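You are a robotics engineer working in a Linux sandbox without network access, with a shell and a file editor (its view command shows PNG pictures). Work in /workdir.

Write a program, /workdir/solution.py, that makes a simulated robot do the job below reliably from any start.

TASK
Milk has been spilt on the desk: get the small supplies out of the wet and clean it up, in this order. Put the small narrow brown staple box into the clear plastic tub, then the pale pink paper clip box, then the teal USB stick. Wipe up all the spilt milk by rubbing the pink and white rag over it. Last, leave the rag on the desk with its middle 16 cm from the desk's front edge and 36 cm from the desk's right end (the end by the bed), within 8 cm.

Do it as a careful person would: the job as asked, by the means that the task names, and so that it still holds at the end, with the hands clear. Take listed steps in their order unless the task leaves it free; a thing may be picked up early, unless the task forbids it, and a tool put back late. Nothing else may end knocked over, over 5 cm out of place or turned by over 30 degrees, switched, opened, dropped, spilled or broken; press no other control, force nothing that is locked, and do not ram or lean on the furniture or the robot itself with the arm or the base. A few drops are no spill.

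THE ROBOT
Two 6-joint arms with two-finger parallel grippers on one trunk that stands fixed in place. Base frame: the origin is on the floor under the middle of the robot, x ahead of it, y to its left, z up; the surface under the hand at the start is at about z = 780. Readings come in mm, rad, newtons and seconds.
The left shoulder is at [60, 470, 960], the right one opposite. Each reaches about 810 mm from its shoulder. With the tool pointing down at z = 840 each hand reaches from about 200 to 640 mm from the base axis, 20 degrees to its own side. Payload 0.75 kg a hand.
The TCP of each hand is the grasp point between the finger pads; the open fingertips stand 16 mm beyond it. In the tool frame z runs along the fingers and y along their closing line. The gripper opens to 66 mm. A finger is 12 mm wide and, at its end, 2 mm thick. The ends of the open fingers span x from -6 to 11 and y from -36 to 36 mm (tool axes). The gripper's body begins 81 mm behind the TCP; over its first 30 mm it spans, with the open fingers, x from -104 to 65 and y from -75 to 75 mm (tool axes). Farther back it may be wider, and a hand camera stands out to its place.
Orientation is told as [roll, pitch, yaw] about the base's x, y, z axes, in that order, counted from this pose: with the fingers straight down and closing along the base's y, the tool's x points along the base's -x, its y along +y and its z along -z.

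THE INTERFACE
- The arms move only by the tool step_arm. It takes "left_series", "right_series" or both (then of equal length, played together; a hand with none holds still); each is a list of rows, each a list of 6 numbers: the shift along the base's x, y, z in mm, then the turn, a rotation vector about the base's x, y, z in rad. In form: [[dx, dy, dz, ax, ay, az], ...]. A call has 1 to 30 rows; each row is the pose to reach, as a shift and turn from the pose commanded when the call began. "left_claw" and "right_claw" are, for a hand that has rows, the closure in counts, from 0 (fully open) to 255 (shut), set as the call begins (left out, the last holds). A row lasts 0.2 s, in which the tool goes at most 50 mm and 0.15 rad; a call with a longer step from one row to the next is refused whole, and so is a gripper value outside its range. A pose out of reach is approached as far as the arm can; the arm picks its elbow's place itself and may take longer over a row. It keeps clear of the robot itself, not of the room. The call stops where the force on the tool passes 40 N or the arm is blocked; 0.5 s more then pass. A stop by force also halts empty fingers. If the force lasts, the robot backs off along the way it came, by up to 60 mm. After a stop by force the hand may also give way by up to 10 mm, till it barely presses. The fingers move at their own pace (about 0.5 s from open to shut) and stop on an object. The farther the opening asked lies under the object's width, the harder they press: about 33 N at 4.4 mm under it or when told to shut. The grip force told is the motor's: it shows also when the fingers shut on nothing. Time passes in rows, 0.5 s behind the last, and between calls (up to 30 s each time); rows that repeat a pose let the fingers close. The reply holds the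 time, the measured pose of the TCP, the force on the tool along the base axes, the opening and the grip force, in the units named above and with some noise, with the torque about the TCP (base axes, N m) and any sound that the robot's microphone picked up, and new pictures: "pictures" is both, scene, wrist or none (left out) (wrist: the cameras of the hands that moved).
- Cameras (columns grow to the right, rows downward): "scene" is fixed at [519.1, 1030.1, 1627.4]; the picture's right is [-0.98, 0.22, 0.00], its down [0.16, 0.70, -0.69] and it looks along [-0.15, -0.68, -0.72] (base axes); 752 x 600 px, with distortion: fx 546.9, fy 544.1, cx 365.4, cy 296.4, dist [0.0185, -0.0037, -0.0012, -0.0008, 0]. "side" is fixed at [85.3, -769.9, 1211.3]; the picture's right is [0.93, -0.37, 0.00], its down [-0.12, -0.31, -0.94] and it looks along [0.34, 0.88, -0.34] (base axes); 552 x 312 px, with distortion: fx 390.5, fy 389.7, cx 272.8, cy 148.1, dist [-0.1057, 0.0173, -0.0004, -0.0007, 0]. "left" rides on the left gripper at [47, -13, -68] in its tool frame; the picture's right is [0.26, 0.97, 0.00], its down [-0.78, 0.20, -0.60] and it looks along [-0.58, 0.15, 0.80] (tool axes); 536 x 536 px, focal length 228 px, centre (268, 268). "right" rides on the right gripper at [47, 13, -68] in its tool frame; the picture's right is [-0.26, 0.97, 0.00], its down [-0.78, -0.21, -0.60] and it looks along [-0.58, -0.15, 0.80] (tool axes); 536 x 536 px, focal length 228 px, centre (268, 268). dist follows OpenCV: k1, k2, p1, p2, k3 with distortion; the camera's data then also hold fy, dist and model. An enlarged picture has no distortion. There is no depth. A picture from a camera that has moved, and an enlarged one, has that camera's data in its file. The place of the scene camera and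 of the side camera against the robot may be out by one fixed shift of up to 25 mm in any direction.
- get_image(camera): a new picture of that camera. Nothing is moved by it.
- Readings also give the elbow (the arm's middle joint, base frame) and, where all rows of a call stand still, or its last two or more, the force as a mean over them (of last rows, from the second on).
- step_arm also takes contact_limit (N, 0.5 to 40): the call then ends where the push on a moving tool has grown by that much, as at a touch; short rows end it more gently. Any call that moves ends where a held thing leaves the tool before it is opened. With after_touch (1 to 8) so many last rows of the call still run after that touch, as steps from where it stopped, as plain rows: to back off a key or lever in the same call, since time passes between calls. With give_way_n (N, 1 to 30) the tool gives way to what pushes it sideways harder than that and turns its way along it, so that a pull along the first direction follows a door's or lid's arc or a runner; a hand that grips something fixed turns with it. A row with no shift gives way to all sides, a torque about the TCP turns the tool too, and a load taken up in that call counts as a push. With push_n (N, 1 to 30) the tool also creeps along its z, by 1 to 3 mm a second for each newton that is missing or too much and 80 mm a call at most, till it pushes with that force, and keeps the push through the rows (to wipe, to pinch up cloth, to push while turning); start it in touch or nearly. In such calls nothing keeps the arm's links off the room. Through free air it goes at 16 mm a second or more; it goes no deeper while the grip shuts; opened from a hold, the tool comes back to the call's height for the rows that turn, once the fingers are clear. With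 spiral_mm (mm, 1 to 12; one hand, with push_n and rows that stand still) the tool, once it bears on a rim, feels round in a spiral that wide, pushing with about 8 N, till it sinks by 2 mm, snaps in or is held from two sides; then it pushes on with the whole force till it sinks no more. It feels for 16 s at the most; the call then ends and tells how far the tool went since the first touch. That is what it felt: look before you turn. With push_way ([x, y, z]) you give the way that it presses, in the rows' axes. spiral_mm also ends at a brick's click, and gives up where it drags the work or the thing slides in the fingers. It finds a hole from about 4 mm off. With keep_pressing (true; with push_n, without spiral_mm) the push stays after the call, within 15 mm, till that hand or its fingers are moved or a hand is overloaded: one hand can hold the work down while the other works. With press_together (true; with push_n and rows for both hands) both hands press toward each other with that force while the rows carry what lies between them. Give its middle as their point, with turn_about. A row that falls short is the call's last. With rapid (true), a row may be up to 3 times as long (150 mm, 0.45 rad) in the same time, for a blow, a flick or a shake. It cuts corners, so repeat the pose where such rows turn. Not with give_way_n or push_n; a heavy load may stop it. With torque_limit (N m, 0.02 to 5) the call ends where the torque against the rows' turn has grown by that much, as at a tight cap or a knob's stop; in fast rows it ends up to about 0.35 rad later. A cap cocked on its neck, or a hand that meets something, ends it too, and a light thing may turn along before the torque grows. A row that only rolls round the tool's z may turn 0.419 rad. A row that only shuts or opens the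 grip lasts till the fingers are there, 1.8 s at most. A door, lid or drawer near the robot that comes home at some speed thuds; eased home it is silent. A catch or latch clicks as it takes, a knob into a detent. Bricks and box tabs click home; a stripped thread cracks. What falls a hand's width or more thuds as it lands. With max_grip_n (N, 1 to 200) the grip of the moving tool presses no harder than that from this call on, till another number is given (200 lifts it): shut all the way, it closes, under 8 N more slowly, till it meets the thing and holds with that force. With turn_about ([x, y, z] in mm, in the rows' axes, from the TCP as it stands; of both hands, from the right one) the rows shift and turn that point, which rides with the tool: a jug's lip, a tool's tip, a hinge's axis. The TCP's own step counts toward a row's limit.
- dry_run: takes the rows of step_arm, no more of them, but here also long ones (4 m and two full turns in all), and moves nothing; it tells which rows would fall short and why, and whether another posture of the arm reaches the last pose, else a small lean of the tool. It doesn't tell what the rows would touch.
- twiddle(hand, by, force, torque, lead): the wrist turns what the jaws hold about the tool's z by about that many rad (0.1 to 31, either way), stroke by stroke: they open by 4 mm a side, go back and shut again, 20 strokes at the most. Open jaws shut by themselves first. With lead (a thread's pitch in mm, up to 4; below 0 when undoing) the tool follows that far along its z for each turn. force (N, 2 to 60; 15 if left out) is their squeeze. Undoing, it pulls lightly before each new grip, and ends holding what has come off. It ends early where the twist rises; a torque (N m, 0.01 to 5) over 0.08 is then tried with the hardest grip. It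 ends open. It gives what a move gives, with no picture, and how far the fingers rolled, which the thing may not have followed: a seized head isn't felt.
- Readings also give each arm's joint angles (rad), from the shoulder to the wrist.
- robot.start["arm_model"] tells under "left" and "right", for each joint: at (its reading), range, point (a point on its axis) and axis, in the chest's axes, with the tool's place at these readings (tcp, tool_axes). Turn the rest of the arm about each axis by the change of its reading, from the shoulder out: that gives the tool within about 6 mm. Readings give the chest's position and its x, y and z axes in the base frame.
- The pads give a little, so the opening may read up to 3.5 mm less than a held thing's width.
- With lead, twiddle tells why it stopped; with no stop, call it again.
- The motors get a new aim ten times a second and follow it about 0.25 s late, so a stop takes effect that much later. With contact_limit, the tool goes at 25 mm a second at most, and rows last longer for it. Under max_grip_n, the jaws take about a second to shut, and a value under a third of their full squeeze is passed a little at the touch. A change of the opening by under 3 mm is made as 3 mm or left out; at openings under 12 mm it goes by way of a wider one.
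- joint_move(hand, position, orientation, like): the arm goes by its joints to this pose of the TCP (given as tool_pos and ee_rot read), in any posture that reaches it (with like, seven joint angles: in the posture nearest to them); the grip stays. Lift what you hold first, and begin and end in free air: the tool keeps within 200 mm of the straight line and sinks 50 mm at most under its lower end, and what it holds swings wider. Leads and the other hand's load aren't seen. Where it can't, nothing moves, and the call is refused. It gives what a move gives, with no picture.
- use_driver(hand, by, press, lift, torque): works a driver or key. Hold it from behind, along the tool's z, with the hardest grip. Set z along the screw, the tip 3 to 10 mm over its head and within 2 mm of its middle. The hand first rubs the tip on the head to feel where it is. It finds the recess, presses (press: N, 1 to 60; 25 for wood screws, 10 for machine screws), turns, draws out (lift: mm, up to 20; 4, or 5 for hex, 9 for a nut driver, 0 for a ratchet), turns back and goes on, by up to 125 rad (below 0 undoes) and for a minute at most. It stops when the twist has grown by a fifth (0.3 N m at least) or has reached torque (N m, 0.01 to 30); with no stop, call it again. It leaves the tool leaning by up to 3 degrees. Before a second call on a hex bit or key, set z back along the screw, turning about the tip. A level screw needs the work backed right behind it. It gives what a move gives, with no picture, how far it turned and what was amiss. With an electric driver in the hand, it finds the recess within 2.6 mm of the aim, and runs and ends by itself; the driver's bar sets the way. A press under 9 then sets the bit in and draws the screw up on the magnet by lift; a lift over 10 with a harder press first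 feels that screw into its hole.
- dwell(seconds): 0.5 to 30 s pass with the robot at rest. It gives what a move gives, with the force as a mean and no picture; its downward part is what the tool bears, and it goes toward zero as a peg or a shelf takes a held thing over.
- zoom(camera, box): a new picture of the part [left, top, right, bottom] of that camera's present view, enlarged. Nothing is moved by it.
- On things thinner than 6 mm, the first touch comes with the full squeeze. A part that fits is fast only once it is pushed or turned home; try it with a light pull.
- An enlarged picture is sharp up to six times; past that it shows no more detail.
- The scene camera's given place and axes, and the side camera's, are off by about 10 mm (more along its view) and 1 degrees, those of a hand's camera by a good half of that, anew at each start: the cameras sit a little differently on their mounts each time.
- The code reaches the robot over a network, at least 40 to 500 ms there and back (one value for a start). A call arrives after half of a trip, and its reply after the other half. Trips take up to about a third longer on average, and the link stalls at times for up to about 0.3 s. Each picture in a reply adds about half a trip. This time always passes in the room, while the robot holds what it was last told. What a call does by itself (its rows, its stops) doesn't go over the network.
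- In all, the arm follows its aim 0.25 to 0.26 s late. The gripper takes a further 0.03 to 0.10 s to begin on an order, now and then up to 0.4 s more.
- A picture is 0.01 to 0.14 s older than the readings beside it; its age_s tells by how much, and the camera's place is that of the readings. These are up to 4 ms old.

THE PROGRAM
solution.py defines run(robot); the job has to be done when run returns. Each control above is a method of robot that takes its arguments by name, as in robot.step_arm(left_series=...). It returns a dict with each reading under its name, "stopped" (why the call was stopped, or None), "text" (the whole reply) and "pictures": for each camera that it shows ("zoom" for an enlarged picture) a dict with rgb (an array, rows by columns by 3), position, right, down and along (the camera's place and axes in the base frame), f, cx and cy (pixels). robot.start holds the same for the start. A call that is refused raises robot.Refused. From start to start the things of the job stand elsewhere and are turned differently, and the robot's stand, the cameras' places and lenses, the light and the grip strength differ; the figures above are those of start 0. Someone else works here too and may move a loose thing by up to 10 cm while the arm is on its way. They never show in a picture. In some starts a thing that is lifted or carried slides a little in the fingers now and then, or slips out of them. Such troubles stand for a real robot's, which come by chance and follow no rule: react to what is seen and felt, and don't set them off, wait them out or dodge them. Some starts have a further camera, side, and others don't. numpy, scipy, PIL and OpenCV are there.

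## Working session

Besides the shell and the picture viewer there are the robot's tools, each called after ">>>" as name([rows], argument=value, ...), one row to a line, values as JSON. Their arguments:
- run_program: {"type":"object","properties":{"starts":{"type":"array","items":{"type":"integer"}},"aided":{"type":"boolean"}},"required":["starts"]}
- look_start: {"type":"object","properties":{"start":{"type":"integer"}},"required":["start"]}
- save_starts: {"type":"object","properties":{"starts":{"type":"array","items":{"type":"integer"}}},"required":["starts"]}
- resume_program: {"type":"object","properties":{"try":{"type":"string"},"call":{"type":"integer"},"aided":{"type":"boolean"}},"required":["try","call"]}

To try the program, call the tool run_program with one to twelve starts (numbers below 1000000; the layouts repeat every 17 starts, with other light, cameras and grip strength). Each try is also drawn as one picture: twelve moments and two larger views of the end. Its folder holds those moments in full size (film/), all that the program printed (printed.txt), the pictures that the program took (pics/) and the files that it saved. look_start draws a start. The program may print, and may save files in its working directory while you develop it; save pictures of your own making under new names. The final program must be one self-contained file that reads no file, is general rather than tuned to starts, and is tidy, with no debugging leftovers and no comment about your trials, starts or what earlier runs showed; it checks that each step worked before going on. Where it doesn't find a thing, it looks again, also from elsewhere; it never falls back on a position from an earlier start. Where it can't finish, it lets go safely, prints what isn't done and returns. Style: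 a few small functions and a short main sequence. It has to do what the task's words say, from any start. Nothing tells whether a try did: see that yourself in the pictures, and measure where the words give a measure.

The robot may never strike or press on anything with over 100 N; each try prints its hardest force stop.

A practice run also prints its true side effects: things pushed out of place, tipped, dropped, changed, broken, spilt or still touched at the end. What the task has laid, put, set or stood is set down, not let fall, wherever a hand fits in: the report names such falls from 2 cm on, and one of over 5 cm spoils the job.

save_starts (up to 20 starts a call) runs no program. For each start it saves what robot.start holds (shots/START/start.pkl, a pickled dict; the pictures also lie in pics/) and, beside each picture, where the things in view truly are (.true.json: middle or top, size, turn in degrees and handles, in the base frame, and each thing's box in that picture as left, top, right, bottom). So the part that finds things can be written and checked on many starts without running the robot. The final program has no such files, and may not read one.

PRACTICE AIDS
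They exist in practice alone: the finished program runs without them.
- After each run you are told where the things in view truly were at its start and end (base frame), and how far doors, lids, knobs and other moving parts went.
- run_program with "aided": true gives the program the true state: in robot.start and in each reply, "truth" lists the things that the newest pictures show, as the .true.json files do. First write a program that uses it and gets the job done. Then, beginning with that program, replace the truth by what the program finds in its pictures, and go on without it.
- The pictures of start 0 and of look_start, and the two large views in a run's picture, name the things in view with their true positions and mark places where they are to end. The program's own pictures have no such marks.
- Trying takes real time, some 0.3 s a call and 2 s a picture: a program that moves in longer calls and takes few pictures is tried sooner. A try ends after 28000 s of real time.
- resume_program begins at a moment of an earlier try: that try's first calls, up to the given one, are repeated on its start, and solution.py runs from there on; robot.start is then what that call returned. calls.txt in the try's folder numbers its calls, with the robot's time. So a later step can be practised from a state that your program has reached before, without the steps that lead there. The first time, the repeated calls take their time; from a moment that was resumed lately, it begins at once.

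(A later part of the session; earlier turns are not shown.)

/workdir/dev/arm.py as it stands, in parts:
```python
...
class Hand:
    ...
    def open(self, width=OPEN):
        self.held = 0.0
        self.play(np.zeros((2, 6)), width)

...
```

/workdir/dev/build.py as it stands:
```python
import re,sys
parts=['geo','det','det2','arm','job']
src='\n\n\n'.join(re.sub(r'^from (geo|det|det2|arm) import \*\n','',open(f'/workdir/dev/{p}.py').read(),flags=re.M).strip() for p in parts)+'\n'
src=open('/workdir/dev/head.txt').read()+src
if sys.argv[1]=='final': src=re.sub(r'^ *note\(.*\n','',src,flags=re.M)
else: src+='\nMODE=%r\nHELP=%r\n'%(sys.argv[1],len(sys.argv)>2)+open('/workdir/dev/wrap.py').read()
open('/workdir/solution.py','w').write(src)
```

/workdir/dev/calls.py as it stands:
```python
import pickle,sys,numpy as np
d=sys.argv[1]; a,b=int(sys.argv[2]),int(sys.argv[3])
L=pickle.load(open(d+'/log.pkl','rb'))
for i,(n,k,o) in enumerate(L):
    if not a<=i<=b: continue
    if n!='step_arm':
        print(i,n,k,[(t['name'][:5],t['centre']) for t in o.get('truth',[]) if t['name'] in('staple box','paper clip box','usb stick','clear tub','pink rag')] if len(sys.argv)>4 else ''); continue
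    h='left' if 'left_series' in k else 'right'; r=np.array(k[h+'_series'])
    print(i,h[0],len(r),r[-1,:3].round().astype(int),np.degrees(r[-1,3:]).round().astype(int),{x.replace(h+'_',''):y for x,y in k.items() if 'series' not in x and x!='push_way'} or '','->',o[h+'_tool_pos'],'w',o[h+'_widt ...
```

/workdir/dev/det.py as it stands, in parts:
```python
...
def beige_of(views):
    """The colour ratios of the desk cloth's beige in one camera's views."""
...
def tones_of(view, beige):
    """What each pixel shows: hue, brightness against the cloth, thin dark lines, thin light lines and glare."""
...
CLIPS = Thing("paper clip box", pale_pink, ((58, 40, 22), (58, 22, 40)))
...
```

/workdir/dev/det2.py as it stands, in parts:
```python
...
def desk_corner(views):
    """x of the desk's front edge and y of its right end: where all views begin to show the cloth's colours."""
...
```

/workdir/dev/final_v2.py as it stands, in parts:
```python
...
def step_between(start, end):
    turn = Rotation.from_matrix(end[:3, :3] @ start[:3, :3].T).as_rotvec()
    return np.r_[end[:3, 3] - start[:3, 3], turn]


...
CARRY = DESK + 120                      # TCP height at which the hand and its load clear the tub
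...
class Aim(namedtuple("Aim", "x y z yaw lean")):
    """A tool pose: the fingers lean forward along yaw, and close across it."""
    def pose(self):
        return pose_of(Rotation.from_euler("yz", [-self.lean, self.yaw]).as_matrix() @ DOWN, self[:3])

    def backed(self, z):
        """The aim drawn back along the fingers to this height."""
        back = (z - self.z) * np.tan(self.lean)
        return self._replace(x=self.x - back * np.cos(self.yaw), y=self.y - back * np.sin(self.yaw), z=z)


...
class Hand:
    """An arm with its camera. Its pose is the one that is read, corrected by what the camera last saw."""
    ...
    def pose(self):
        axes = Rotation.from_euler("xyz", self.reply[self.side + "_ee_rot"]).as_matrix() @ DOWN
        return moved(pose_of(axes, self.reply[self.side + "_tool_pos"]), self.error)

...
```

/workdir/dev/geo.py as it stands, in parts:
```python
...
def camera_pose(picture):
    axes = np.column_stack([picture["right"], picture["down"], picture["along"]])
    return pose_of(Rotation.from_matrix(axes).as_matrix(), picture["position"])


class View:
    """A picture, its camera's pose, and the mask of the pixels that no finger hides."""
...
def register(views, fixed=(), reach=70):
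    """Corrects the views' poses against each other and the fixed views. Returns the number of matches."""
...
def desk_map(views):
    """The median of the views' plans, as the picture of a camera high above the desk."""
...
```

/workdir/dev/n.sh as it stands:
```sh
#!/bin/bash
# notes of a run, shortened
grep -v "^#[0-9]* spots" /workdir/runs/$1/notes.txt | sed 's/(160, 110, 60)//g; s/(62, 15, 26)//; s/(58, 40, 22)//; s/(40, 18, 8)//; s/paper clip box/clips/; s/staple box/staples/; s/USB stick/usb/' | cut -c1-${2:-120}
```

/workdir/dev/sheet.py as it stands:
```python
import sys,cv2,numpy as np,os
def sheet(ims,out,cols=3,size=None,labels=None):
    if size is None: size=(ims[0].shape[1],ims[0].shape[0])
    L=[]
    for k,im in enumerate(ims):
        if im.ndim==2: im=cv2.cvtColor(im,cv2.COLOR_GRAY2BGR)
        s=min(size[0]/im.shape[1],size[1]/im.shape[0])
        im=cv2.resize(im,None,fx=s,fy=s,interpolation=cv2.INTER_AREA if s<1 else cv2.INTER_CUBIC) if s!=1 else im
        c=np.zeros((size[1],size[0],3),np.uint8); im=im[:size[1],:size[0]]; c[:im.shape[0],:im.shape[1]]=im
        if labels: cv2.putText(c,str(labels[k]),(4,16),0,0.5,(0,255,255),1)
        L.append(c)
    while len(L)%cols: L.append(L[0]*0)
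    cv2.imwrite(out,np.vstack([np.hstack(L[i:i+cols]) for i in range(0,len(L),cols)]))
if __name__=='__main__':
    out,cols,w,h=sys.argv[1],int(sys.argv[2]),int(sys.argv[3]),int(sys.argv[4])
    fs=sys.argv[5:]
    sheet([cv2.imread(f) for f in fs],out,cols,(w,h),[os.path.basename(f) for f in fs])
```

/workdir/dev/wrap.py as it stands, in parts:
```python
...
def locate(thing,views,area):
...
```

View /workdir/view/a.png

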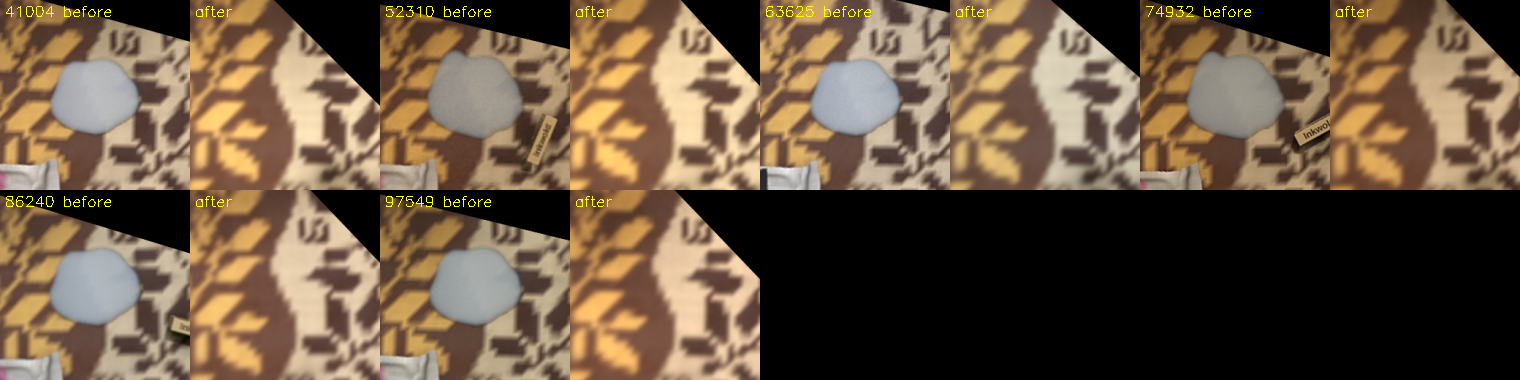

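>>> run_program(starts=[140003,231457,342810,453227,564771,675014])

```text
start 140003: the program ran to its end; ended at 490 s after 244 calls; force stops 0; side effects: none; picture: runs/027_start140003/film.png
truly, at the start (base frame, mm): staple box middle [412.0, -30.0, 793.0], turned 179.0 degrees; clear tub middle [360.0, 196.0, 810.0], turned -108.0 degrees; paper clip box middle [318.0, 37.0, 791.0], turned 114.0 degrees; usb stick middle [325.0, -51.0, 784.0], turned -90.0 degrees; pink rag middle [619.0, -317.0, 788.0], its own corners [[537.0, -251.0, 781.0], [585.0, -373.0, 781.0], [696.0, -392.0, 785.0], [697.0, -240.0, 781.0]], 46% lying open; front desk strip top [405.0, 235.0, 780.0], turned -90.0 degrees; near power lead middle [636.0, 253.0, 786.0]; crumpled plastic bag middle [646.0, 238.0, 784.0], its own corners [[559.0, 341.0, 787.0], [569.0, 152.0, 780.0], [730.0, 134.0, 781.0], [728.0, 333.0, 780.0]], 80% lying open; near lead plug middle [659.0, 233.0, 800.0], turned 35.0 degrees; video lead middle [707.0, 54.0, 784.0]
truly, at the end (base frame, mm): staple box middle [379.0, 198.0, 797.0], turned -106.0 degrees; clear tub middle [345.0, 205.0, 810.0], turned -106.0 degrees; paper clip box middle [346.0, 201.0, 795.0], turned -20.0 degrees; usb stick middle [299.0, 205.0, 788.0], turned -124.0 degrees; pink rag middle [436.0, -74.0, 792.0], its own corners [[441.0, -88.0, 781.0], [431.0, -131.0, 782.0], [471.0, -77.0, 781.0], [431.0, -23.0, 791.0]], 22% lying open; front desk strip top [405.0, 235.0, 780.0], turned -90.0 degrees; lower blue folder cover middle [724.0, -63.0, 796.0], turned to -0.0 degrees (shut 0.0, open 178.0); lower blue folder middle [723.0, -63.0, 794.0], turned -86.0 degrees; upper blue folder cover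 middle [739.0, -56.0, 801.0], turned to -0.0 degrees (shut 0.0, open 178.0); upper blue folder middle [738.0, -56.0, 799.0], turned -86.0 degrees; bottom paper sheet middle [738.0, 13.0, 805.0], its own corners [[626.0, 103.0, 794.0], [639.0, -92.0, 795.0], [850.0, -78.0, 816.0], [836.0, 118.0, 815.0]], 100% lying open; top paper sheet middle [739.0, 14.0, 806.0], its own corners [[624.0, 101.0, 794.0], [644.0, -94.0, 796.0], [854.0, -72.0, 817.0], [833.0, 123.0, 815.0]], 100% lying open; middle paper sheet middle [740.0, 15.0, 806.0], its own corners [[622.0, 98.0, 794.0], [648.0, -96.0, 797.0], [858.0, -67.0, 817.0], [831.0, 127.0, 815.0]], 100% lying open; video lead middle [707.0, 54.0, 784.0]
truly, parts that move: socket one switch turns from -11 (shut) to 11 (open) degrees: -11 at the start, -11 to -11 on the way, -11 at the end; lower blue folder cover turns from 0 (shut) to 178 (open) degrees: -0 at the start, -0 to -0 on the way, -0 at the end; upper blue folder cover turns from 0 (shut) to 178 (open) degrees: -0 at the start, -0 to -0 on the way, -0 at the end; yellow folder cover turns from 0 (shut) to 178 (open) degrees: -0 at the start, -0 to -0 on the way, -0 at the end; number pad zero key slides from 0 (shut) to 3 (open) mm: -0 at the start, -0 to -0 on the way, -0 at the end; number pad dot key slides from 0 (shut) to 3 (open) mm: -0 at the start, -0 to -0 on the way, -0 at the end; right key slides from 0 (shut) to 3 (open) mm: -0 at the start, -0 to -0 on the way, -0 at the end; down key slides from 0 (shut) to 3 (open) mm: -0 at the start, -0 to -0 on the way, -0 at the end

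start 231457: the program ran to its end; ended at 335 s after 185 calls; force stops 0; side effects: none; picture: runs/027_start231457/film.png
truly, at the start (base frame, mm): staple box middle [447.0, 120.0, 793.0], turned 60.0 degrees; clear tub middle [310.0, 304.0, 810.0], turned -172.0 degrees; paper clip box middle [246.0, 112.0, 791.0], turned -73.0 degrees; usb stick middle [275.0, -1.0, 784.0], turned -90.0 degrees; pink rag middle [569.0, -267.0, 788.0], its own corners [[487.0, -201.0, 781.0], [535.0, -323.0, 781.0], [646.0, -342.0, 785.0], [647.0, -190.0, 781.0]], 46% lying open; front desk strip top [355.0, 285.0, 780.0], turned -90.0 degrees; near power lead middle [586.0, 303.0, 786.0]; crumpled plastic bag middle [596.0, 288.0, 784.0], its own corners [[509.0, 391.0, 787.0], [519.0, 202.0, 780.0], [680.0, 184.0, 781.0], [678.0, 383.0, 780.0]], 80% lying open; near lead plug middle [609.0, 283.0, 800.0], turned 35.0 degrees; lower blue folder cover middle [674.0, -13.0, 796.0], turned to -0.0 degrees (shut 0.0, open 178.0); lower blue folder middle [673.0, -13.0, 794.0], turned -86.0 degrees; upper blue folder cover middle [689.0, -6.0, 801.0], turned to -0.0 degrees (shut 0.0, open 178.0); upper blue folder middle [688.0, -6.0, 799.0], turned -86.0 degrees; video lead middle [657.0, 104.0, 784.0]; bottom paper sheet middle [688.0, 63.0, 805.0], its own corners [[576.0, 153.0, 794.0], [589.0, -42.0, 795.0], [800.0, -28.0, 816.0], [786.0, 168.0, 815.0]], 100% lying open; top paper sheet middle [689.0, 64.0, 806.0], its own corners [[574.0, 151.0, 794.0], [594.0, -44.0, 796.0], [804.0, -22.0, 817.0], [783.0, 173.0, 815.0]], 100% lying open
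truly, at the end (base frame, mm): staple box middle [313.0, 265.0, 797.0], turned -172.0 degrees; clear tub middle [307.0, 308.0, 810.0], turned -172.0 degrees; paper clip box middle [304.0, 304.0, 795.0], turned -82.0 degrees; usb stick middle [308.0, 351.0, 788.0], turned -103.0 degrees; pink rag middle [387.0, -31.0, 793.0], its own corners [[353.0, 8.0, 783.0], [392.0, -74.0, 785.0], [428.0, -24.0, 781.0], [415.0, 9.0, 782.0]], 23% lying open; front desk strip top [355.0, 285.0, 780.0], turned -90.0 degrees; lower blue folder cover middle [674.0, -13.0, 796.0], turned to -0.0 degrees (shut 0.0, open 178.0); lower blue folder middle [673.0, -13.0, 794.0], turned -86.0 degrees; near power lead middle [586.0, 303.0, 786.0]; upper blue folder cover middle [689.0, -6.0, 801.0], turned to -0.0 degrees (shut 0.0, open 178.0); upper blue folder middle [688.0, -6.0, 799.0], turned -86.0 degrees; crumpled plastic bag middle [596.0, 288.0, 784.0], its own corners [[509.0, 391.0, 787.0], [519.0, 202.0, 780.0], [680.0, 184.0, 781.0], [678.0, 383.0, 780.0]], 80% lying open; bottom paper sheet middle [688.0, 63.0, 805.0], its own corners [[576.0, 153.0, 794.0], [589.0, -42.0, 795.0], [800.0, -28.0, 816.0], [786.0, 168.0, 815.0]], 100% lying open; top paper sheet middle [689.0, 64.0, 806.0], its own corners [[574.0, 151.0, 794.0], [594.0, -44.0, 796.0], [804.0, -22.0, 817.0], [783.0, 173.0, 815.0]], 100% lying open; middle paper sheet middle [690.0, 65.0, 806.0], its own corners [[572.0, 148.0, 794.0], [598.0, -46.0, 797.0], [808.0, -17.0, 817.0], [781.0, 177.0, 815.0]], 100% lying open; near lead plug middle [609.0, 283.0, 800.0], turned 35.0 degrees
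truly, parts that move: lower blue folder cover turns from 0 (shut) to 178 (open) degrees: -0 at the start, -0 to -0 on the way, -0 at the end; upper blue folder cover turns from 0 (shut) to 178 (open) degrees: -0 at the start, -0 to -0 on the way, -0 at the end; right ctrl key slides from 0 (shut) to 3 (open) mm: -0 at the start, -0 to -0 on the way, -0 at the end; yellow folder cover turns from 0 (shut) to 178 (open) degrees: -0 at the start, -0 to -0 on the way, -0 at the end; left key slides from 0 (shut) to 3 (open) mm: -0 at the start, -0 to -0 on the way, -0 at the end; down key slides from 0 (shut) to 3 (open) mm: -0 at the start, -0 to -0 on the way, -0 at the end; number pad dot key slides from 0 (shut) to 3 (open) mm: -0 at the start, -0 to -0 on the way, -0 at the end; number pad zero key slides from 0 (shut) to 3 (open) mm: -0 at the start, -0 to -0 on the way, -0 at the end

start 342810: the program ran to its end; ended at 404 s after 238 calls; force stops 0; side effects: none; picture: runs/027_start342810/film.png
truly, at the start (base frame, mm): staple box middle [452.0, -22.0, 793.0], turned 46.0 degrees; clear tub middle [382.0, 189.0, 810.0], turned -101.0 degrees; paper clip box middle [334.0, -35.0, 791.0], turned 159.0 degrees; usb stick middle [275.0, -1.0, 784.0], turned -90.0 degrees; pink rag middle [569.0, -267.0, 788.0], its own corners [[487.0, -201.0, 781.0], [535.0, -323.0, 781.0], [646.0, -342.0, 785.0], [647.0, -190.0, 781.0]], 46% lying open; front desk strip top [355.0, 285.0, 780.0], turned -90.0 degrees
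truly, at the end (base frame, mm): staple box middle [430.0, 184.0, 797.0], turned 79.0 degrees; clear tub middle [380.0, 189.0, 810.0], turned -100.0 degrees; paper clip box middle [388.0, 191.0, 795.0], turned 174.0 degrees; usb stick middle [340.0, 190.0, 788.0], turned 8.0 degrees; pink rag middle [402.0, -33.0, 795.0], its own corners [[395.0, -18.0, 782.0], [344.0, -64.0, 781.0], [438.0, -4.0, 783.0], [393.0, 14.0, 781.0]], 19% lying open; front desk strip top [355.0, 285.0, 780.0], turned -90.0 degrees; near power lead middle [586.0, 303.0, 786.0]; lower blue folder cover middle [674.0, -13.0, 796.0], turned to -0.0 degrees (shut 0.0, open 178.0); lower blue folder middle [673.0, -13.0, 794.0], turned -86.0 degrees; upper blue folder cover middle [689.0, -6.0, 801.0], turned to -0.0 degrees (shut 0.0, open 178.0); upper blue folder middle [688.0, -6.0, 799.0], turned -86.0 degrees; crumpled plastic bag middle [596.0, 288.0, 784.0], its own corners [[509.0, 391.0, 787.0], [519.0, 202.0, 780.0], [680.0, 184.0, 781.0], [678.0, 383.0, 780.0]], 80% lying open; bottom paper sheet middle [688.0, 63.0, 805.0], its own corners [[576.0, 153.0, 794.0], [589.0, -42.0, 795.0], [800.0, -28.0, 816.0], [786.0, 168.0, 815.0]], 100% lying open; top paper sheet middle [689.0, 64.0, 806.0], its own corners [[574.0, 151.0, 794.0], [594.0, -44.0, 796.0], [804.0, -22.0, 817.0], [783.0, 173.0, 815.0]], 100% lying open; middle paper sheet middle [690.0, 65.0, 806.0], its own corners [[572.0, 148.0, 794.0], [598.0, -46.0, 797.0], [808.0, -17.0, 817.0], [781.0, 177.0, 815.0]], 100% lying open; near lead plug middle [609.0, 283.0, 800.0], turned 35.0 degrees
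truly, parts that move: socket one switch turns from -11 (shut) to 11 (open) degrees: -11 at the start, -11 to -11 on the way, -11 at the end; lower blue folder cover turns from 0 (shut) to 178 (open) degrees: -0 at the start, -0 to -0 on the way, -0 at the end; upper blue folder cover turns from 0 (shut) to 178 (open) degrees: -0 at the start, -0 to -0 on the way, -0 at the end; yellow folder cover turns from 0 (shut) to 178 (open) degrees: -0 at the start, -0 to -0 on the way, -0 at the end; right ctrl key slides from 0 (shut) to 3 (open) mm: -0 at the start, -0 to -0 on the way, -0 at the end; left key slides from 0 (shut) to 3 (open) mm: -0 at the start, -0 to -0 on the way, -0 at the end; number pad dot key slides from 0 (shut) to 3 (open) mm: -0 at the start, -0 to -0 on the way, -0 at the end; number pad zero key slides from 0 (shut) to 3 (open) mm: -0 at the start, -0 to -0 on the way, -0 at the end

start 453227: the program ran to its end; ended at 172 s after 108 calls; force stops 0; side effects: paper clip box was let fall 3 cm into its place; picture: runs/027_start453227/film.png
truly, at the start (base frame, mm): staple box middle [403.0, 170.0, 793.0], turned 58.0 degrees; clear tub middle [359.0, 324.0, 810.0], turned 49.0 degrees; paper clip box middle [243.0, 169.0, 791.0], turned 140.0 degrees; usb stick middle [275.0, 49.0, 784.0], turned -90.0 degrees; pink rag middle [569.0, -217.0, 788.0], its own corners [[487.0, -151.0, 781.0], [535.0, -273.0, 781.0], [646.0, -292.0, 785.0], [647.0, -140.0, 781.0]], 46% lying open; front desk strip top [355.0, 335.0, 780.0], turned -90.0 degrees; lower blue folder cover middle [674.0, 38.0, 796.0], turned to -0.0 degrees (shut 0.0, open 178.0); lower blue folder middle [673.0, 37.0, 794.0], turned -86.0 degrees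; upper blue folder cover middle [689.0, 45.0, 801.0], turned to -0.0 degrees (shut 0.0, open 178.0); upper blue folder middle [688.0, 44.0, 799.0], turned -86.0 degrees
truly, at the end (base frame, mm): staple box middle [385.0, 299.0, 797.0], turned -131.0 degrees; clear tub middle [359.0, 324.0, 810.0], turned 49.0 degrees; paper clip box middle [228.0, 187.0, 791.0], turned 141.0 degrees; usb stick middle [275.0, 49.0, 784.0], turned -90.0 degrees; pink rag middle [569.0, -217.0, 788.0], its own corners [[487.0, -151.0, 781.0], [535.0, -273.0, 781.0], [646.0, -292.0, 785.0], [647.0, -140.0, 781.0]], 46% lying open; front desk strip top [355.0, 335.0, 780.0], turned -90.0 degrees; socket one switch middle [682.0, 675.0, 817.0], turned to -11.0 degrees (shut -11.0, open 11.0); large bubble wrap middle [683.0, 539.0, 805.0], its own corners [[530.0, 653.0, 842.0], [504.0, 473.0, 820.0], [831.0, 404.0, 830.0], [864.0, 622.0, 838.0]], 86% lying open; socket two switch middle [682.0, 741.0, 817.0], turned to -11.0 degrees (shut -11.0, open 11.0); computer plug middle [741.0, 675.0, 816.0], turned 90.0 degrees; monitor plug middle [741.0, 741.0, 816.0], turned 90.0 degrees; paint brush middle [585.0, 820.0, 788.0], turned -86.0 degrees; socket three switch middle [682.0, 807.0, 817.0], turned to -11.0 degrees (shut -11.0, open 11.0); pen middle [525.0, 830.0, 785.0], turned -94.0 degrees; small bubble wrap scrap middle [665.0, 395.0, 798.0], its own corners [[611.0, 410.0, 790.0], [646.0, 342.0, 809.0], [718.0, 381.0, 787.0], [681.0, 448.0, 783.0]], 95% lying open; far video lead plug middle [715.0, 433.0, 787.0], turned -22.0 degrees
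truly, parts that move: lower blue folder cover turns from 0 (shut) to 178 (open) degrees: -0 at the start, -0 to -0 on the way, -0 at the end; upper blue folder cover turns from 0 (shut) to 178 (open) degrees: -0 at the start, -0 to -0 on the way, -0 at the end; left key slides from 0 (shut) to 3 (open) mm: -0 at the start, -0 to -0 on the way, -0 at the end; right ctrl key slides from 0 (shut) to 3 (open) mm: -0 at the start, -0 to -0 on the way, -0 at the end; down key slides from 0 (shut) to 3 (open) mm: -0 at the start, -0 to -0 on the way, -0 at the end; right key slides from 0 (shut) to 3 (open) mm: -0 at the start, -0 to -0 on the way, -0 at the end; number pad zero key slides from 0 (shut) to 3 (open) mm: -0 at the start, -0 to -0 on the way, -0 at the end; number pad dot key slides from 0 (shut) to 3 (open) mm: -0 at the start, -0 to -0 on the way, -0 at the end
Could not put the paper clip box into the tub: the paper clip box isn't to be seen. Not done: put the paper clip box into the tub; put the USB stick into the tub; wipe up the milk; leave the rag in its place

start 564771: the program ran to its end; ended at 403 s after 221 calls; force stops 0; side effects: none; picture: runs/027_start564771/film.png
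truly, at the start (base frame, mm): staple box middle [516.0, -22.0, 793.0], turned -23.0 degrees; clear tub middle [355.0, 305.0, 810.0], turned -95.0 degrees; paper clip box middle [480.0, 134.0, 791.0], turned 15.0 degrees; usb stick middle [325.0, 49.0, 784.0], turned -90.0 degrees; pink rag middle [619.0, -217.0, 788.0], its own corners [[537.0, -151.0, 781.0], [585.0, -273.0, 781.0], [696.0, -292.0, 785.0], [697.0, -140.0, 781.0]], 46% lying open; front desk strip top [405.0, 335.0, 780.0], turned -90.0 degrees
truly, at the end (base frame, mm): staple box middle [380.0, 302.0, 797.0], turned -93.0 degrees; clear tub middle [341.0, 307.0, 810.0], turned -95.0 degrees; paper clip box middle [345.0, 303.0, 795.0], turned -4.0 degrees; usb stick middle [297.0, 302.0, 788.0], turned -102.0 degrees; pink rag middle [425.0, 37.0, 792.0], its own corners [[444.0, 64.0, 781.0], [384.0, 1.0, 785.0], [492.0, -17.0, 781.0], [407.0, 75.0, 781.0]], 26% lying open; front desk strip top [405.0, 335.0, 780.0], turned -90.0 degrees; lower blue folder cover middle [724.0, 37.0, 796.0], turned to -0.0 degrees (shut 0.0, open 178.0); lower blue folder middle [723.0, 37.0, 794.0], turned -86.0 degrees; video lead middle [707.0, 154.0, 784.0]; bottom paper sheet middle [738.0, 113.0, 805.0], its own corners [[626.0, 203.0, 794.0], [639.0, 8.0, 795.0], [850.0, 22.0, 816.0], [836.0, 218.0, 815.0]], 100% lying open; top paper sheet middle [739.0, 114.0, 806.0], its own corners [[624.0, 201.0, 794.0], [644.0, 6.0, 796.0], [854.0, 28.0, 817.0], [833.0, 223.0, 815.0]], 100% lying open; upper blue folder cover middle [739.0, 44.0, 801.0], turned to -0.0 degrees (shut 0.0, open 178.0); middle paper sheet middle [740.0, 115.0, 806.0], its own corners [[622.0, 198.0, 794.0], [648.0, 4.0, 797.0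], [858.0, 33.0, 817.0], [831.0, 227.0, 815.0]], 100% lying open; upper blue folder middle [738.0, 44.0, 799.0], turned -86.0 degrees; yellow folder cover middle [771.0, 47.0, 807.0], turned to -0.0 degrees (shut 0.0, open 178.0); yellow folder middle [770.0, 47.0, 805.0], turned -84.0 degrees
truly, parts that move: lower blue folder cover turns from 0 (shut) to 178 (open) degrees: -0 at the start, -0 to -0 on the way, -0 at the end; upper blue folder cover turns from 0 (shut) to 178 (open) degrees: -0 at the start, -0 to -0 on the way, -0 at the end; left key slides from 0 (shut) to 3 (open) mm: -0 at the start, -0 to -0 on the way, -0 at the end; right ctrl key slides from 0 (shut) to 3 (open) mm: -0 at the start, -0 to -0 on the way, -0 at the end; down key slides from 0 (shut) to 3 (open) mm: -0 at the start, -0 to -0 on the way, -0 at the end; right key slides from 0 (shut) to 3 (open) mm: -0 at the start, -0 to -0 on the way, -0 at the end; number pad zero key slides from 0 (shut) to 3 (open) mm: -0 at the start, -0 to -0 on the way, -0 at the end; number pad dot key slides from 0 (shut) to 3 (open) mm: -0 at the start, -0 to -0 on the way, -0 at the end

start 675014: the program ran to its end; ended at 373 s after 217 calls; force stops 0; side effects: none; picture: runs/027_start675014/film.png
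truly, at the start (base frame, mm): staple box middle [431.0, -60.0, 793.0], turned -177.0 degrees; clear tub middle [325.0, 196.0, 810.0], turned -28.0 degrees; paper clip box middle [382.0, 58.0, 791.0], turned -77.0 degrees; usb stick middle [275.0, -1.0, 784.0], turned -90.0 degrees; pink rag middle [569.0, -267.0, 788.0], its own corners [[487.0, -201.0, 781.0], [535.0, -323.0, 781.0], [646.0, -342.0, 785.0], [647.0, -190.0, 781.0]], 46% lying open; front desk strip top [355.0, 285.0, 780.0], turned -90.0 degrees; lower blue folder cover middle [674.0, -13.0, 796.0], turned to -0.0 degrees (shut 0.0, open 178.0); lower blue folder middle [673.0, -13.0, 794.0], turned -86.0 degrees; left key middle [735.0, -198.0, 796.0], slid to -0.0 (shut 0.0, open 3.0); down key middle [735.0, -217.0, 796.0], slid to -0.0 (shut 0.0, open 3.0); right key middle [735.0, -236.0, 796.0], slid to -0.0 (shut 0.0, open 3.0); right ctrl key middle [735.0, -169.0, 796.0], slid to -0.0 (shut 0.0, open 3.0); number pad zero key middle [735.0, -269.0, 796.0], slid to -0.0 (shut 0.0, open 3.0); upper blue folder cover middle [689.0, -6.0, 801.0], turned to -0.0 degrees (shut 0.0, open 178.0); upper blue folder middle [688.0, -6.0, 799.0], turned -86.0 degrees; number pad dot key middle [735.0, -297.0, 796.0], slid to -0.0 (shut 0.0, open 3.0)
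truly, at the end (base frame, mm): staple box middle [324.0, 228.0, 797.0], turned -19.0 degrees; clear tub middle [349.0, 275.0, 810.0], turned -28.0 degrees; paper clip box middle [347.0, 273.0, 795.0], turned -118.0 degrees; usb stick middle [372.0, 310.0, 788.0], turned -124.0 degrees; pink rag middle [392.0, -34.0, 793.0], its own corners [[389.0, -7.0, 781.0], [335.0, -72.0, 781.0], [406.0, -31.0, 781.0], [414.0, 21.0, 786.0]], 22% lying open; front desk strip top [355.0, 285.0, 780.0], turned -90.0 degrees; lower blue folder cover middle [674.0, -13.0, 796.0], turned to -0.0 degrees (shut 0.0, open 178.0); lower blue folder middle [673.0, -13.0, 794.0], turned -86.0 degrees; near power lead middle [586.0, 303.0, 786.0]; upper blue folder cover middle [689.0, -6.0, 801.0], turned to -0.0 degrees (shut 0.0, open 178.0); upper blue folder middle [688.0, -6.0, 799.0], turned -86.0 degrees; crumpled plastic bag middle [596.0, 288.0, 784.0], its own corners [[509.0, 391.0, 787.0], [519.0, 202.0, 780.0], [680.0, 184.0, 781.0], [678.0, 383.0, 780.0]], 80% lying open; bottom paper sheet middle [688.0, 63.0, 805.0], its own corners [[576.0, 153.0, 794.0], [589.0, -42.0, 795.0], [800.0, -28.0, 816.0], [786.0, 168.0, 815.0]], 100% lying open; top paper sheet middle [689.0, 64.0, 806.0], its own corners [[574.0, 151.0, 794.0], [594.0, -44.0, 796.0], [804.0, -22.0, 817.0], [783.0, 173.0, 815.0]], 100% lying open; middle paper sheet middle [690.0, 65.0, 806.0], its own corners [[572.0, 148.0, 794.0], [598.0, -46.0, 797.0], [808.0, -17.0, 817.0], [781.0, 177.0, 815.0]], 100% lying open; video lead middle [657.0, 104.0, 784.0]
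truly, parts that move: lower blue folder cover turns from 0 (shut) to 178 (open) degrees: -0 at the start, -0 to -0 on the way, -0 at the end; left key slides from 0 (shut) to 3 (open) mm: -0 at the start, -0 to -0 on the way, -0 at the end; down key slides from 0 (shut) to 3 (open) mm: -0 at the start, -0 to -0 on the way, -0 at the end; right key slides from 0 (shut) to 3 (open) mm: -0 at the start, -0 to -0 on the way, -0 at the end; right ctrl key slides from 0 (shut) to 3 (open) mm: -0 at the start, -0 to -0 on the way, -0 at the end; number pad zero key slides from 0 (shut) to 3 (open) mm: -0 at the start, -0 to -0 on the way, -0 at the end; upper blue folder cover turns from 0 (shut) to 178 (open) degrees: -0 at the start, -0 to -0 on the way, -0 at the end; number pad dot key slides from 0 (shut) to 3 (open) mm: -0 at the start, -0 to -0 on the way, -0 at the end
```

```bash
cd /workdir && python3 - <<'E'
import sys,glob,os
sys.path.insert(0,'/workdir/dev')
from replay import *
ims=[];lab=[]
for s,lo,hi in ((453227,4,12),(675014,3,11)):
    F=[f for f in sorted(glob.glob(f'/workdir/runs/027_start{s}/pics/*.png')) if not os.path.basename(f).startswith('000')][8:]
    print(s,' '.join(os.path.basename(f)[:5] for f in F))
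    for f in F[lo:hi]: ims.append(cv2.imread(f)[0:400,70:470]); lab.append(f'{s} '+os.path.basename(f)[:5])
sheet(ims,'/workdir/view/x1.png',8,(200,200),lab)
E
sed -n 52,75p runs/027_start453227/calls.txt | tr '\n' ';'
```

```text
453227 022_l 025_l 028_l 038_l 054_l 058_l 060_l 063_l 072_l 074_l 076_l 079_l 089_l 091_l 093_l 096_l 098_l 100_l 103_l 105_l 107_l 111_r 114_l 118_r 121_l 124_l 127_r 131_l
675014 022_r 028_r 031_r 055_l 058_l 061_l 063_l 065_l 075_l 078_l 080_l 084_l 098_l 100_l 103_l 106_l 116_l 129_l 132_l 134_l 137_l 150_l 163_l 167_r 169_r 171_r 197_l 220_l 241_l 253_r
52 88.0 s step_arm;53 89.2 s step_arm;54 92.6 s step_arm;55 95.3 s step_arm;56 96.7 s step_arm;57 99.0 s step_arm;58 99.1 s get_image;59 102.2 s step_arm;60 102.3 s get_image;61 103.7 s step_arm;62 103.8 s get_image;63 105.0 s step_arm;64 105.1 s get_image;65 106.5 s step_arm;66 107.7 s step_arm;67 111.1 s step_arm;68 113.8 s step_arm;69 114.6 s step_arm;70 116.0 s step_arm;71 118.4 s step_arm;72 118.5 s get_image;73 120.4 s step_arm;74 120.4 s get_image;75 123.0 s step_arm;
```

View /workdir/view/x1.png

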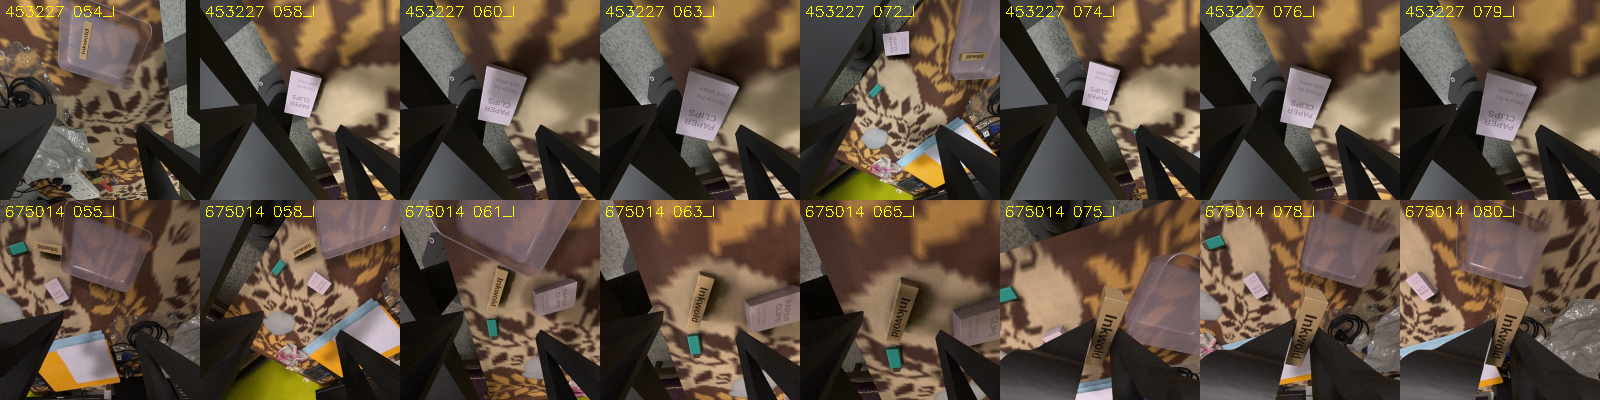

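```bash
cd /workdir && python3 dev/build.py supplies && sed -n 36,51p runs/027_start453227/calls.txt | tr '\n' ';'
```

```text
36 63.6 s step_arm;37 66.6 s step_arm;38 69.6 s step_arm;39 70.4 s step_arm;40 71.6 s step_arm;41 72.7 s step_arm;42 73.9 s step_arm;43 75.5 s step_arm;44 75.7 s get_image;45 80.6 s step_arm;46 83.6 s step_arm;47 83.7 s get_image;48 85.1 s step_arm;49 85.2 s get_image;50 86.5 s step_arm;51 86.6 s get_image;
```

>>> run_program(starts=[453227], aided=true)

```text
start 453227: the program ran to its end; ended at 210 s after 133 calls; force stops 0; side effects: none; picture: runs/028_start453227/film.png
truly, at the start (base frame, mm): staple box middle [403.0, 170.0, 793.0], turned 58.0 degrees; clear tub middle [359.0, 324.0, 810.0], turned 49.0 degrees; paper clip box middle [243.0, 169.0, 791.0], turned 140.0 degrees; usb stick middle [275.0, 49.0, 784.0], turned -90.0 degrees; pink rag middle [569.0, -217.0, 788.0], its own corners [[487.0, -151.0, 781.0], [535.0, -273.0, 781.0], [646.0, -292.0, 785.0], [647.0, -140.0, 781.0]], 46% lying open; front desk strip top [355.0, 335.0, 780.0], turned -90.0 degrees; lower blue folder cover middle [674.0, 38.0, 796.0], turned to -0.0 degrees (shut 0.0, open 178.0); lower blue folder middle [673.0, 37.0, 794.0], turned -86.0 degrees; upper blue folder cover middle [689.0, 45.0, 801.0], turned to -0.0 degrees (shut 0.0, open 178.0); upper blue folder middle [688.0, 44.0, 799.0], turned -86.0 degrees
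truly, at the end (base frame, mm): staple box middle [376.0, 307.0, 797.0], turned -131.0 degrees; clear tub middle [348.0, 333.0, 810.0], turned 49.0 degrees; paper clip box middle [351.0, 327.0, 795.0], turned -48.0 degrees; usb stick middle [320.0, 366.0, 788.0], turned -59.0 degrees; pink rag middle [569.0, -217.0, 788.0], its own corners [[487.0, -151.0, 781.0], [535.0, -273.0, 781.0], [646.0, -292.0, 785.0], [647.0, -140.0, 781.0]], 46% lying open; front desk strip top [355.0, 335.0, 780.0], turned -90.0 degrees; near power lead middle [586.0, 354.0, 786.0]; crumpled plastic bag middle [596.0, 338.0, 784.0], its own corners [[509.0, 441.0, 787.0], [519.0, 252.0, 780.0], [680.0, 234.0, 781.0], [678.0, 434.0, 780.0]], 80% lying open; near lead plug middle [609.0, 333.0, 800.0], turned 35.0 degrees; near lead connector middle [654.0, 368.0, 789.0], turned -174.0 degrees; small bubble wrap scrap middle [665.0, 395.0, 798.0], its own corners [[611.0, 410.0, 790.0], [646.0, 342.0, 809.0], [718.0, 381.0, 787.0], [681.0, 448.0, 783.0]], 95% lying open; near video lead plug middle [687.0, 281.0, 788.0], turned 172.0 degrees; large bubble wrap middle [683.0, 539.0, 805.0], its own corners [[530.0, 653.0, 842.0], [504.0, 473.0, 820.0], [831.0, 404.0, 830.0], [864.0, 622.0, 838.0]], 86% lying open; far video lead plug middle [715.0, 433.0, 787.0], turned -22.0 degrees; far lead connector middle [699.0, 249.0, 789.0], turned 178.0 degrees; video lead middle [657.0, 154.0, 784.0]
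truly, parts that move: lower blue folder cover turns from 0 (shut) to 178 (open) degrees: -0 at the start, -0 to -0 on the way, -0 at the end; upper blue folder cover turns from 0 (shut) to 178 (open) degrees: -0 at the start, -0 to -0 on the way, -0 at the end; left key slides from 0 (shut) to 3 (open) mm: -0 at the start, -0 to -0 on the way, -0 at the end; right ctrl key slides from 0 (shut) to 3 (open) mm: -0 at the start, -0 to -0 on the way, -0 at the end; down key slides from 0 (shut) to 3 (open) mm: -0 at the start, -0 to -0 on the way, -0 at the end; right key slides from 0 (shut) to 3 (open) mm: -0 at the start, -0 to -0 on the way, -0 at the end; number pad zero key slides from 0 (shut) to 3 (open) mm: -0 at the start, -0 to -0 on the way, -0 at the end; number pad dot key slides from 0 (shut) to 3 (open) mm: -0 at the start, -0 to -0 on the way, -0 at the end
```

```bash
cd /workdir && cp dev/final_v2.py solution.py; dev/n.sh 028_start453227 130 | sed -n 9,30p; python3 dev/calls.py runs/028_start453227 50 72 | cut -c1-170
```

```text
#47 sees clips S([241.0 166.5] 51.0  0.71)
#50 sees clips S([241.0 167.5] 50.0  0.60)
#52 sees clips S([239.5 164.0] 52.0  0.57)
#54 down [241.5 163.6 807.2] A(239.5 164.0 805.0 -128.0 0.00)
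#56 STOPPED stopped in row 4 (left hand): the held thing left the tool; the commanded pose is now the measured one
#56 SLIP [234.8 166.8 889.9]
#60 sees clips S([235.0 174.0] 50.0  0.64)
#62 sees clips S([235.0 174.0] 50.0  0.65)
#64 sees clips S([233.5 174.0] 51.0  0.51)
#66 sees clips S([235.0 172.5] 52.0  0.56)
#71 down [234.1 174.0 814.9] A(235.0 172.5 805.0 -128.0 0.00)
#76 sees clips S([235.0 174.0] 50.0  0.63)
#78 sees clips S([235.0 174.0] 52.0  0.63)
#80 sees clips S([235.0 174.0] 50.0  0.55)
#82 sees clips S([235.0 174.0] 52.0  0.55)
#84 down [236.1 175.0 806.7] A(235.0 174.0 805.0 -128.0 0.00)
#90 tub S([356.5 322.5] 139.0  0.71) S([356.5 322.5] 140.0  0.33)
#97 set 39.4 [350.6 326.9 808.9] A(353.7 324.9 806.0 49.0 0.00)
#102 sees tub S([356.5 322.5] 139.0  0.71)
#102 in tub staples S([384.0 297.0] 229.0  0.83) [-37.5 1.2]
#102 in tub clips S([349.5 327.5] 49.0  0.82) [8.6 0.82]
#105 sees usb S([275.5 54.0] 90.0  0.85)
50 get_image {'camera': 'left'} 
51 l 1 [  2   3 -27] [ 0  1 -1]  -> [238.4, 172.3, 831.6] w 66.0 0.0 F [ 2 -4  6] 85.9  
52 get_image {'camera': 'left'} 
53 l 2 [0 0 0] [0 0 0] {'claw': 7} -> [238.3, 172.6, 830.3] w 66.0 0.1 F [ 0 -3  6] 87.4  
54 l 3 [  2   3 -26] [-2  1  0]  -> [242.8, 175.2, 806.4] w 66.0 0.0 F [ 2 -4  7] 88.6  
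55 l 4 [0 0 0] [0 0 0] {'max_grip_n': 12, 'claw': 255} -> [242.1, 176.3, 803.9] w 39.4 9.0 F [ 3 -3  4] 92.0  
56 l 4 [-1 -1 95] [0 0 0]  -> [236.1, 178.4, 889.1] w 22.0 0.0 F [ 1 -1  2] 94.2 stopped in row 4 (left hand): the held thing left the tool;  
57 l 1 [ 5 -3 10] [-2 -1  0]  -> [239.4, 178.5, 891.0] w 3.3 0.1 F [-1  0 -8] 95.2  
58 l 2 [0 0 0] [0 0 0] {'claw': 0} -> [240.1, 178.0, 891.8] w 66.0 0.0 F [-2  0 -8] 96.6  
59 l 9 [ 29 -33 185] [-1 -1 68]  -> [270.9, 141.6, 1083.5] w 66.0 0.1 F [ -8  13 -10] 99.1  
60 get_image {'camera': 'left'} 
61 l 9 [ -37   34 -184] [  4   3 -69]  -> [234.7, 174.2, 907.0] w 66.0 0.1 F [ 1 -2  6] 102.2  
62 get_image {'camera': 'left'} 
63 l 2 [ -2   6 -47] [-1  0  0]  -> [232.1, 179.3, 858.4] w 66.0 0.0 F [ 0 -2  6] 103.7  
64 get_image {'camera': 'left'} 
65 l 1 [ -1   0 -31] [ 0 -1  2]  -> [231.9, 180.6, 827.8] w 66.0 0.0 F [ 2 -3  6] 105.0  
66 get_image {'camera': 'left'} 
67 l 2 [0 0 0] [0 0 0] {'claw': 7} -> [232.0, 180.7, 826.5] w 66.0 0.1 F [ 2 -2  6] 106.4  
68 l 3 [  0  -3 -26] [0 0 1]  -> [231.8, 178.8, 810.6] w 66.0 0.0 F [ 2 -2  6] 107.6  ["left hand out of reach, approached as far as the arm can: row 3 (row 3: the arm wo
69 l 1 [  1  -1 -10] [0 0 1]  -> [231.6, 178.9, 810.5] w 66.0 0.1 F [ 3 -2  5] 108.5  ["left hand out of reach, approached as far as the arm can: row 1 (row 1: the arm wo
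70 l 1 [  1  -1 -10] [0 0 1]  -> [231.5, 179.1, 810.3] w 66.0 0.1 F [ 2 -2  6] 109.2  ["left hand out of reach, approached as far as the arm can: row 1 (row 1: the arm wo
71 l 1 [  1  -1 -10] [0 0 1]  -> [231.4, 179.3, 810.1] w 66.0 0.1 F [ 2 -1  5] 110.2  ["left hand out of reach, approached as far as the arm can: row 1 (row 1: the arm wo
72 l 3 [ 1 -2 85] [0 0 1]  -> [229.2, 182.4, 879.5] w 66.0 0.1 F [ -1   0 -10] 111.4  
```

```bash
cd /workdir && python3 - <<'E'
import sys,glob,os,pickle,json
sys.path.insert(0,'/workdir/dev')
from cliptones2 import *
L=pickle.load(open('/workdir/runs/028_start453227/log.pkl','rb'))
print([x for x in L[68][2]['text'].split('\n') if 'reach' in x], L[68][2]['left_joint angles'], L[68][2]['left_elbow'])
print(L[0][2]['arm_model']['left']['range'])
def load(f):
    p=json.load(open(f[:-4]+'.json')); p['rgb']=cv2.imread(f)[...,::-1]
    return View(p,camera_pose(p))
d='/workdir/runs/027_start453227/pics/'
Lf=[load(f) for f in sorted(glob.glob(d+'*_left.png'))[1:5]]; R=[load(f) for f in sorted(glob.glob(d+'*_right.png'))[1:5]]
register(Lf+R); g=desk_map(Lf+R); b=beige_of(Lf)
for v in Lf: v.tones=tones_of(v,b)
for v in R: v.tones=tones_of(v,beige_of(R))
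c=desk_corner(Lf+R); print('corner',c)
for n in ('072','089','091','093'):
    v=load(d+n+'_left.png'); register([v],[g],70); v.tones=tones_of(v,b)
    print(n,[(m,)+(lambda s:(s.place.round().tolist(),round(s.score,2)))(locate(CLIPS,[v],(c[0]-m,420,0,380))) for m in (10,30,50)])
E
cat > solution.py <<'E'
def run(robot):
    s = robot.start
    print({k: s[k] for k in ("left_tool_pos", "left_ee_rot", "left_force", "left_width", "stopped")}, [x for x in s["text"].split("\n") if "reach" in x])
    r = robot.get_image(camera="left")
    print([(t["name"], t["centre"]) for t in r["truth"] if "clip" in t["name"]])
E
```

```text
["left hand out of reach, approached as far as the arm can: row 3 (row 3: the arm would meet the robot's body; short by 10.0 mm and 0.0 rad)"] [1.038, 0.262, 0.0, 2.15, 0.0, 0.714, -1.105] [128.9, 353.0, 1233.8]
[[-3.05433, 3.05433], [-1.81514, 1.22173], [0.0, 0.0], [0.03491, 3.10669], [-3.05433, 3.05433], [-1.8326, 2.19911], [-3.05433, 3.05433]]
corner [ 222 -330]
072 [(10, [233.0, 176.0], 0.67), (30, [232.0, 176.0], 0.86), (50, [234.0, 176.0], 0.89)]
089 [(10, [218.0, 184.0], 0.39), (30, [220.0, 186.0], 0.64), (50, [220.0, 186.0], 0.65)]
091 [(10, [222.0, 186.0], 0.37), (30, [224.0, 188.0], 0.46), (50, [223.0, 188.0], 0.46)]
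093 [(10, [214.0, 60.0], 0.07), (30, [200.0, 34.0], 0.07), (50, [178.0, 39.0], 0.07)]
```

>>> resume_program(try="027_start453227", call=67, aided=true)

```text
start 453227: the program ran to its end; ended at 111 s after 1 calls; force stops 0; side effects: clip box is still touched; picture: runs/029_start453227/film.png
truly, at the start (base frame, mm): staple box middle [403.0, 170.0, 793.0], turned 58.0 degrees; clear tub middle [359.0, 324.0, 810.0], turned 49.0 degrees; paper clip box middle [243.0, 169.0, 791.0], turned 140.0 degrees; usb stick middle [275.0, 49.0, 784.0], turned -90.0 degrees; pink rag middle [569.0, -217.0, 788.0], its own corners [[487.0, -151.0, 781.0], [535.0, -273.0, 781.0], [646.0, -292.0, 785.0], [647.0, -140.0, 781.0]], 46% lying open; front desk strip top [355.0, 335.0, 780.0], turned -90.0 degrees; lower blue folder cover middle [674.0, 38.0, 796.0], turned to -0.0 degrees (shut 0.0, open 178.0); lower blue folder middle [673.0, 37.0, 794.0], turned -86.0 degrees; upper blue folder cover middle [689.0, 45.0, 801.0], turned to -0.0 degrees (shut 0.0, open 178.0); upper blue folder middle [688.0, 44.0, 799.0], turned -86.0 degrees
truly, at the end (base frame, mm): staple box middle [385.0, 299.0, 797.0], turned -131.0 degrees; clear tub middle [359.0, 324.0, 810.0], turned 49.0 degrees; paper clip box middle [234.0, 180.0, 791.0], turned 142.0 degrees; usb stick middle [275.0, 49.0, 784.0], turned -90.0 degrees; pink rag middle [569.0, -217.0, 788.0], its own corners [[487.0, -151.0, 781.0], [535.0, -273.0, 781.0], [646.0, -292.0, 785.0], [647.0, -140.0, 781.0]], 46% lying open; front desk strip top [355.0, 335.0, 780.0], turned -90.0 degrees; near power lead middle [586.0, 354.0, 786.0]; crumpled plastic bag middle [596.0, 338.0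, 784.0], its own corners [[509.0, 441.0, 787.0], [519.0, 252.0, 780.0], [680.0, 234.0, 781.0], [678.0, 434.0, 780.0]], 80% lying open; near lead plug middle [609.0, 333.0, 800.0], turned 35.0 degrees; video lead middle [657.0, 154.0, 784.0]
truly, parts that move: lower blue folder cover turns from 0 (shut) to 178 (open) degrees: -0 at the start, -0 to -0 on the way, -0 at the end; upper blue folder cover turns from 0 (shut) to 178 (open) degrees: -0 at the start, -0 to -0 on the way, -0 at the end; left key slides from 0 (shut) to 3 (open) mm: -0 at the start, -0 to -0 on the way, -0 at the end; right ctrl key slides from 0 (shut) to 3 (open) mm: -0 at the start, -0 to -0 on the way, -0 at the end; down key slides from 0 (shut) to 3 (open) mm: -0 at the start, -0 to -0 on the way, -0 at the end; right key slides from 0 (shut) to 3 (open) mm: -0 at the start, -0 to -0 on the way, -0 at the end; number pad zero key slides from 0 (shut) to 3 (open) mm: -0 at the start, -0 to -0 on the way, -0 at the end; number pad dot key slides from 0 (shut) to 3 (open) mm: -0 at the start, -0 to -0 on the way, -0 at the end
{'left_tool_pos': [233.4, 183.1, 802.2], 'left_ee_rot': [-0.005, -0.021, -2.128], 'left_force': [1.5, -4.5, 6.8], 'left_width': 39.4, 'stopped': None} []
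[('paper clip box', [234.0, 180.0, 791.0])]
```

```bash
cd /workdir && cp dev/final_v2.py solution.py && cat >> solution.py <<'E'


def run(robot):
    hand = Hand(robot, "left")
    shown = False
    for x in (215, 230, 250):
        line = []
        for yaw in (-150, -128, -90, -60, -30, 0, 52):
            ok = ""
            for lean in (0, 5, 10, 15):
                aim = Aim(x, 175, 793, np.radians(yaw), np.radians(lean))
                rows = [step_between(hand.pose, aim.backed(z).pose()).tolist() for z in (CARRY, aim.z)]
                r = robot.dry_run(left_series=rows)
                bad = "body" in r["text"]
                if (bad and not shown) or (x, yaw, lean) == (250, 0, 0):
                    shown = True
                    print(list(r), r["text"][:500])
                ok += "B" if bad else "?" if "short" in r["text"] else "."
            line.append(f"{yaw}:{ok}")
        print(x, *line)
E
```

```text
(no output)
```

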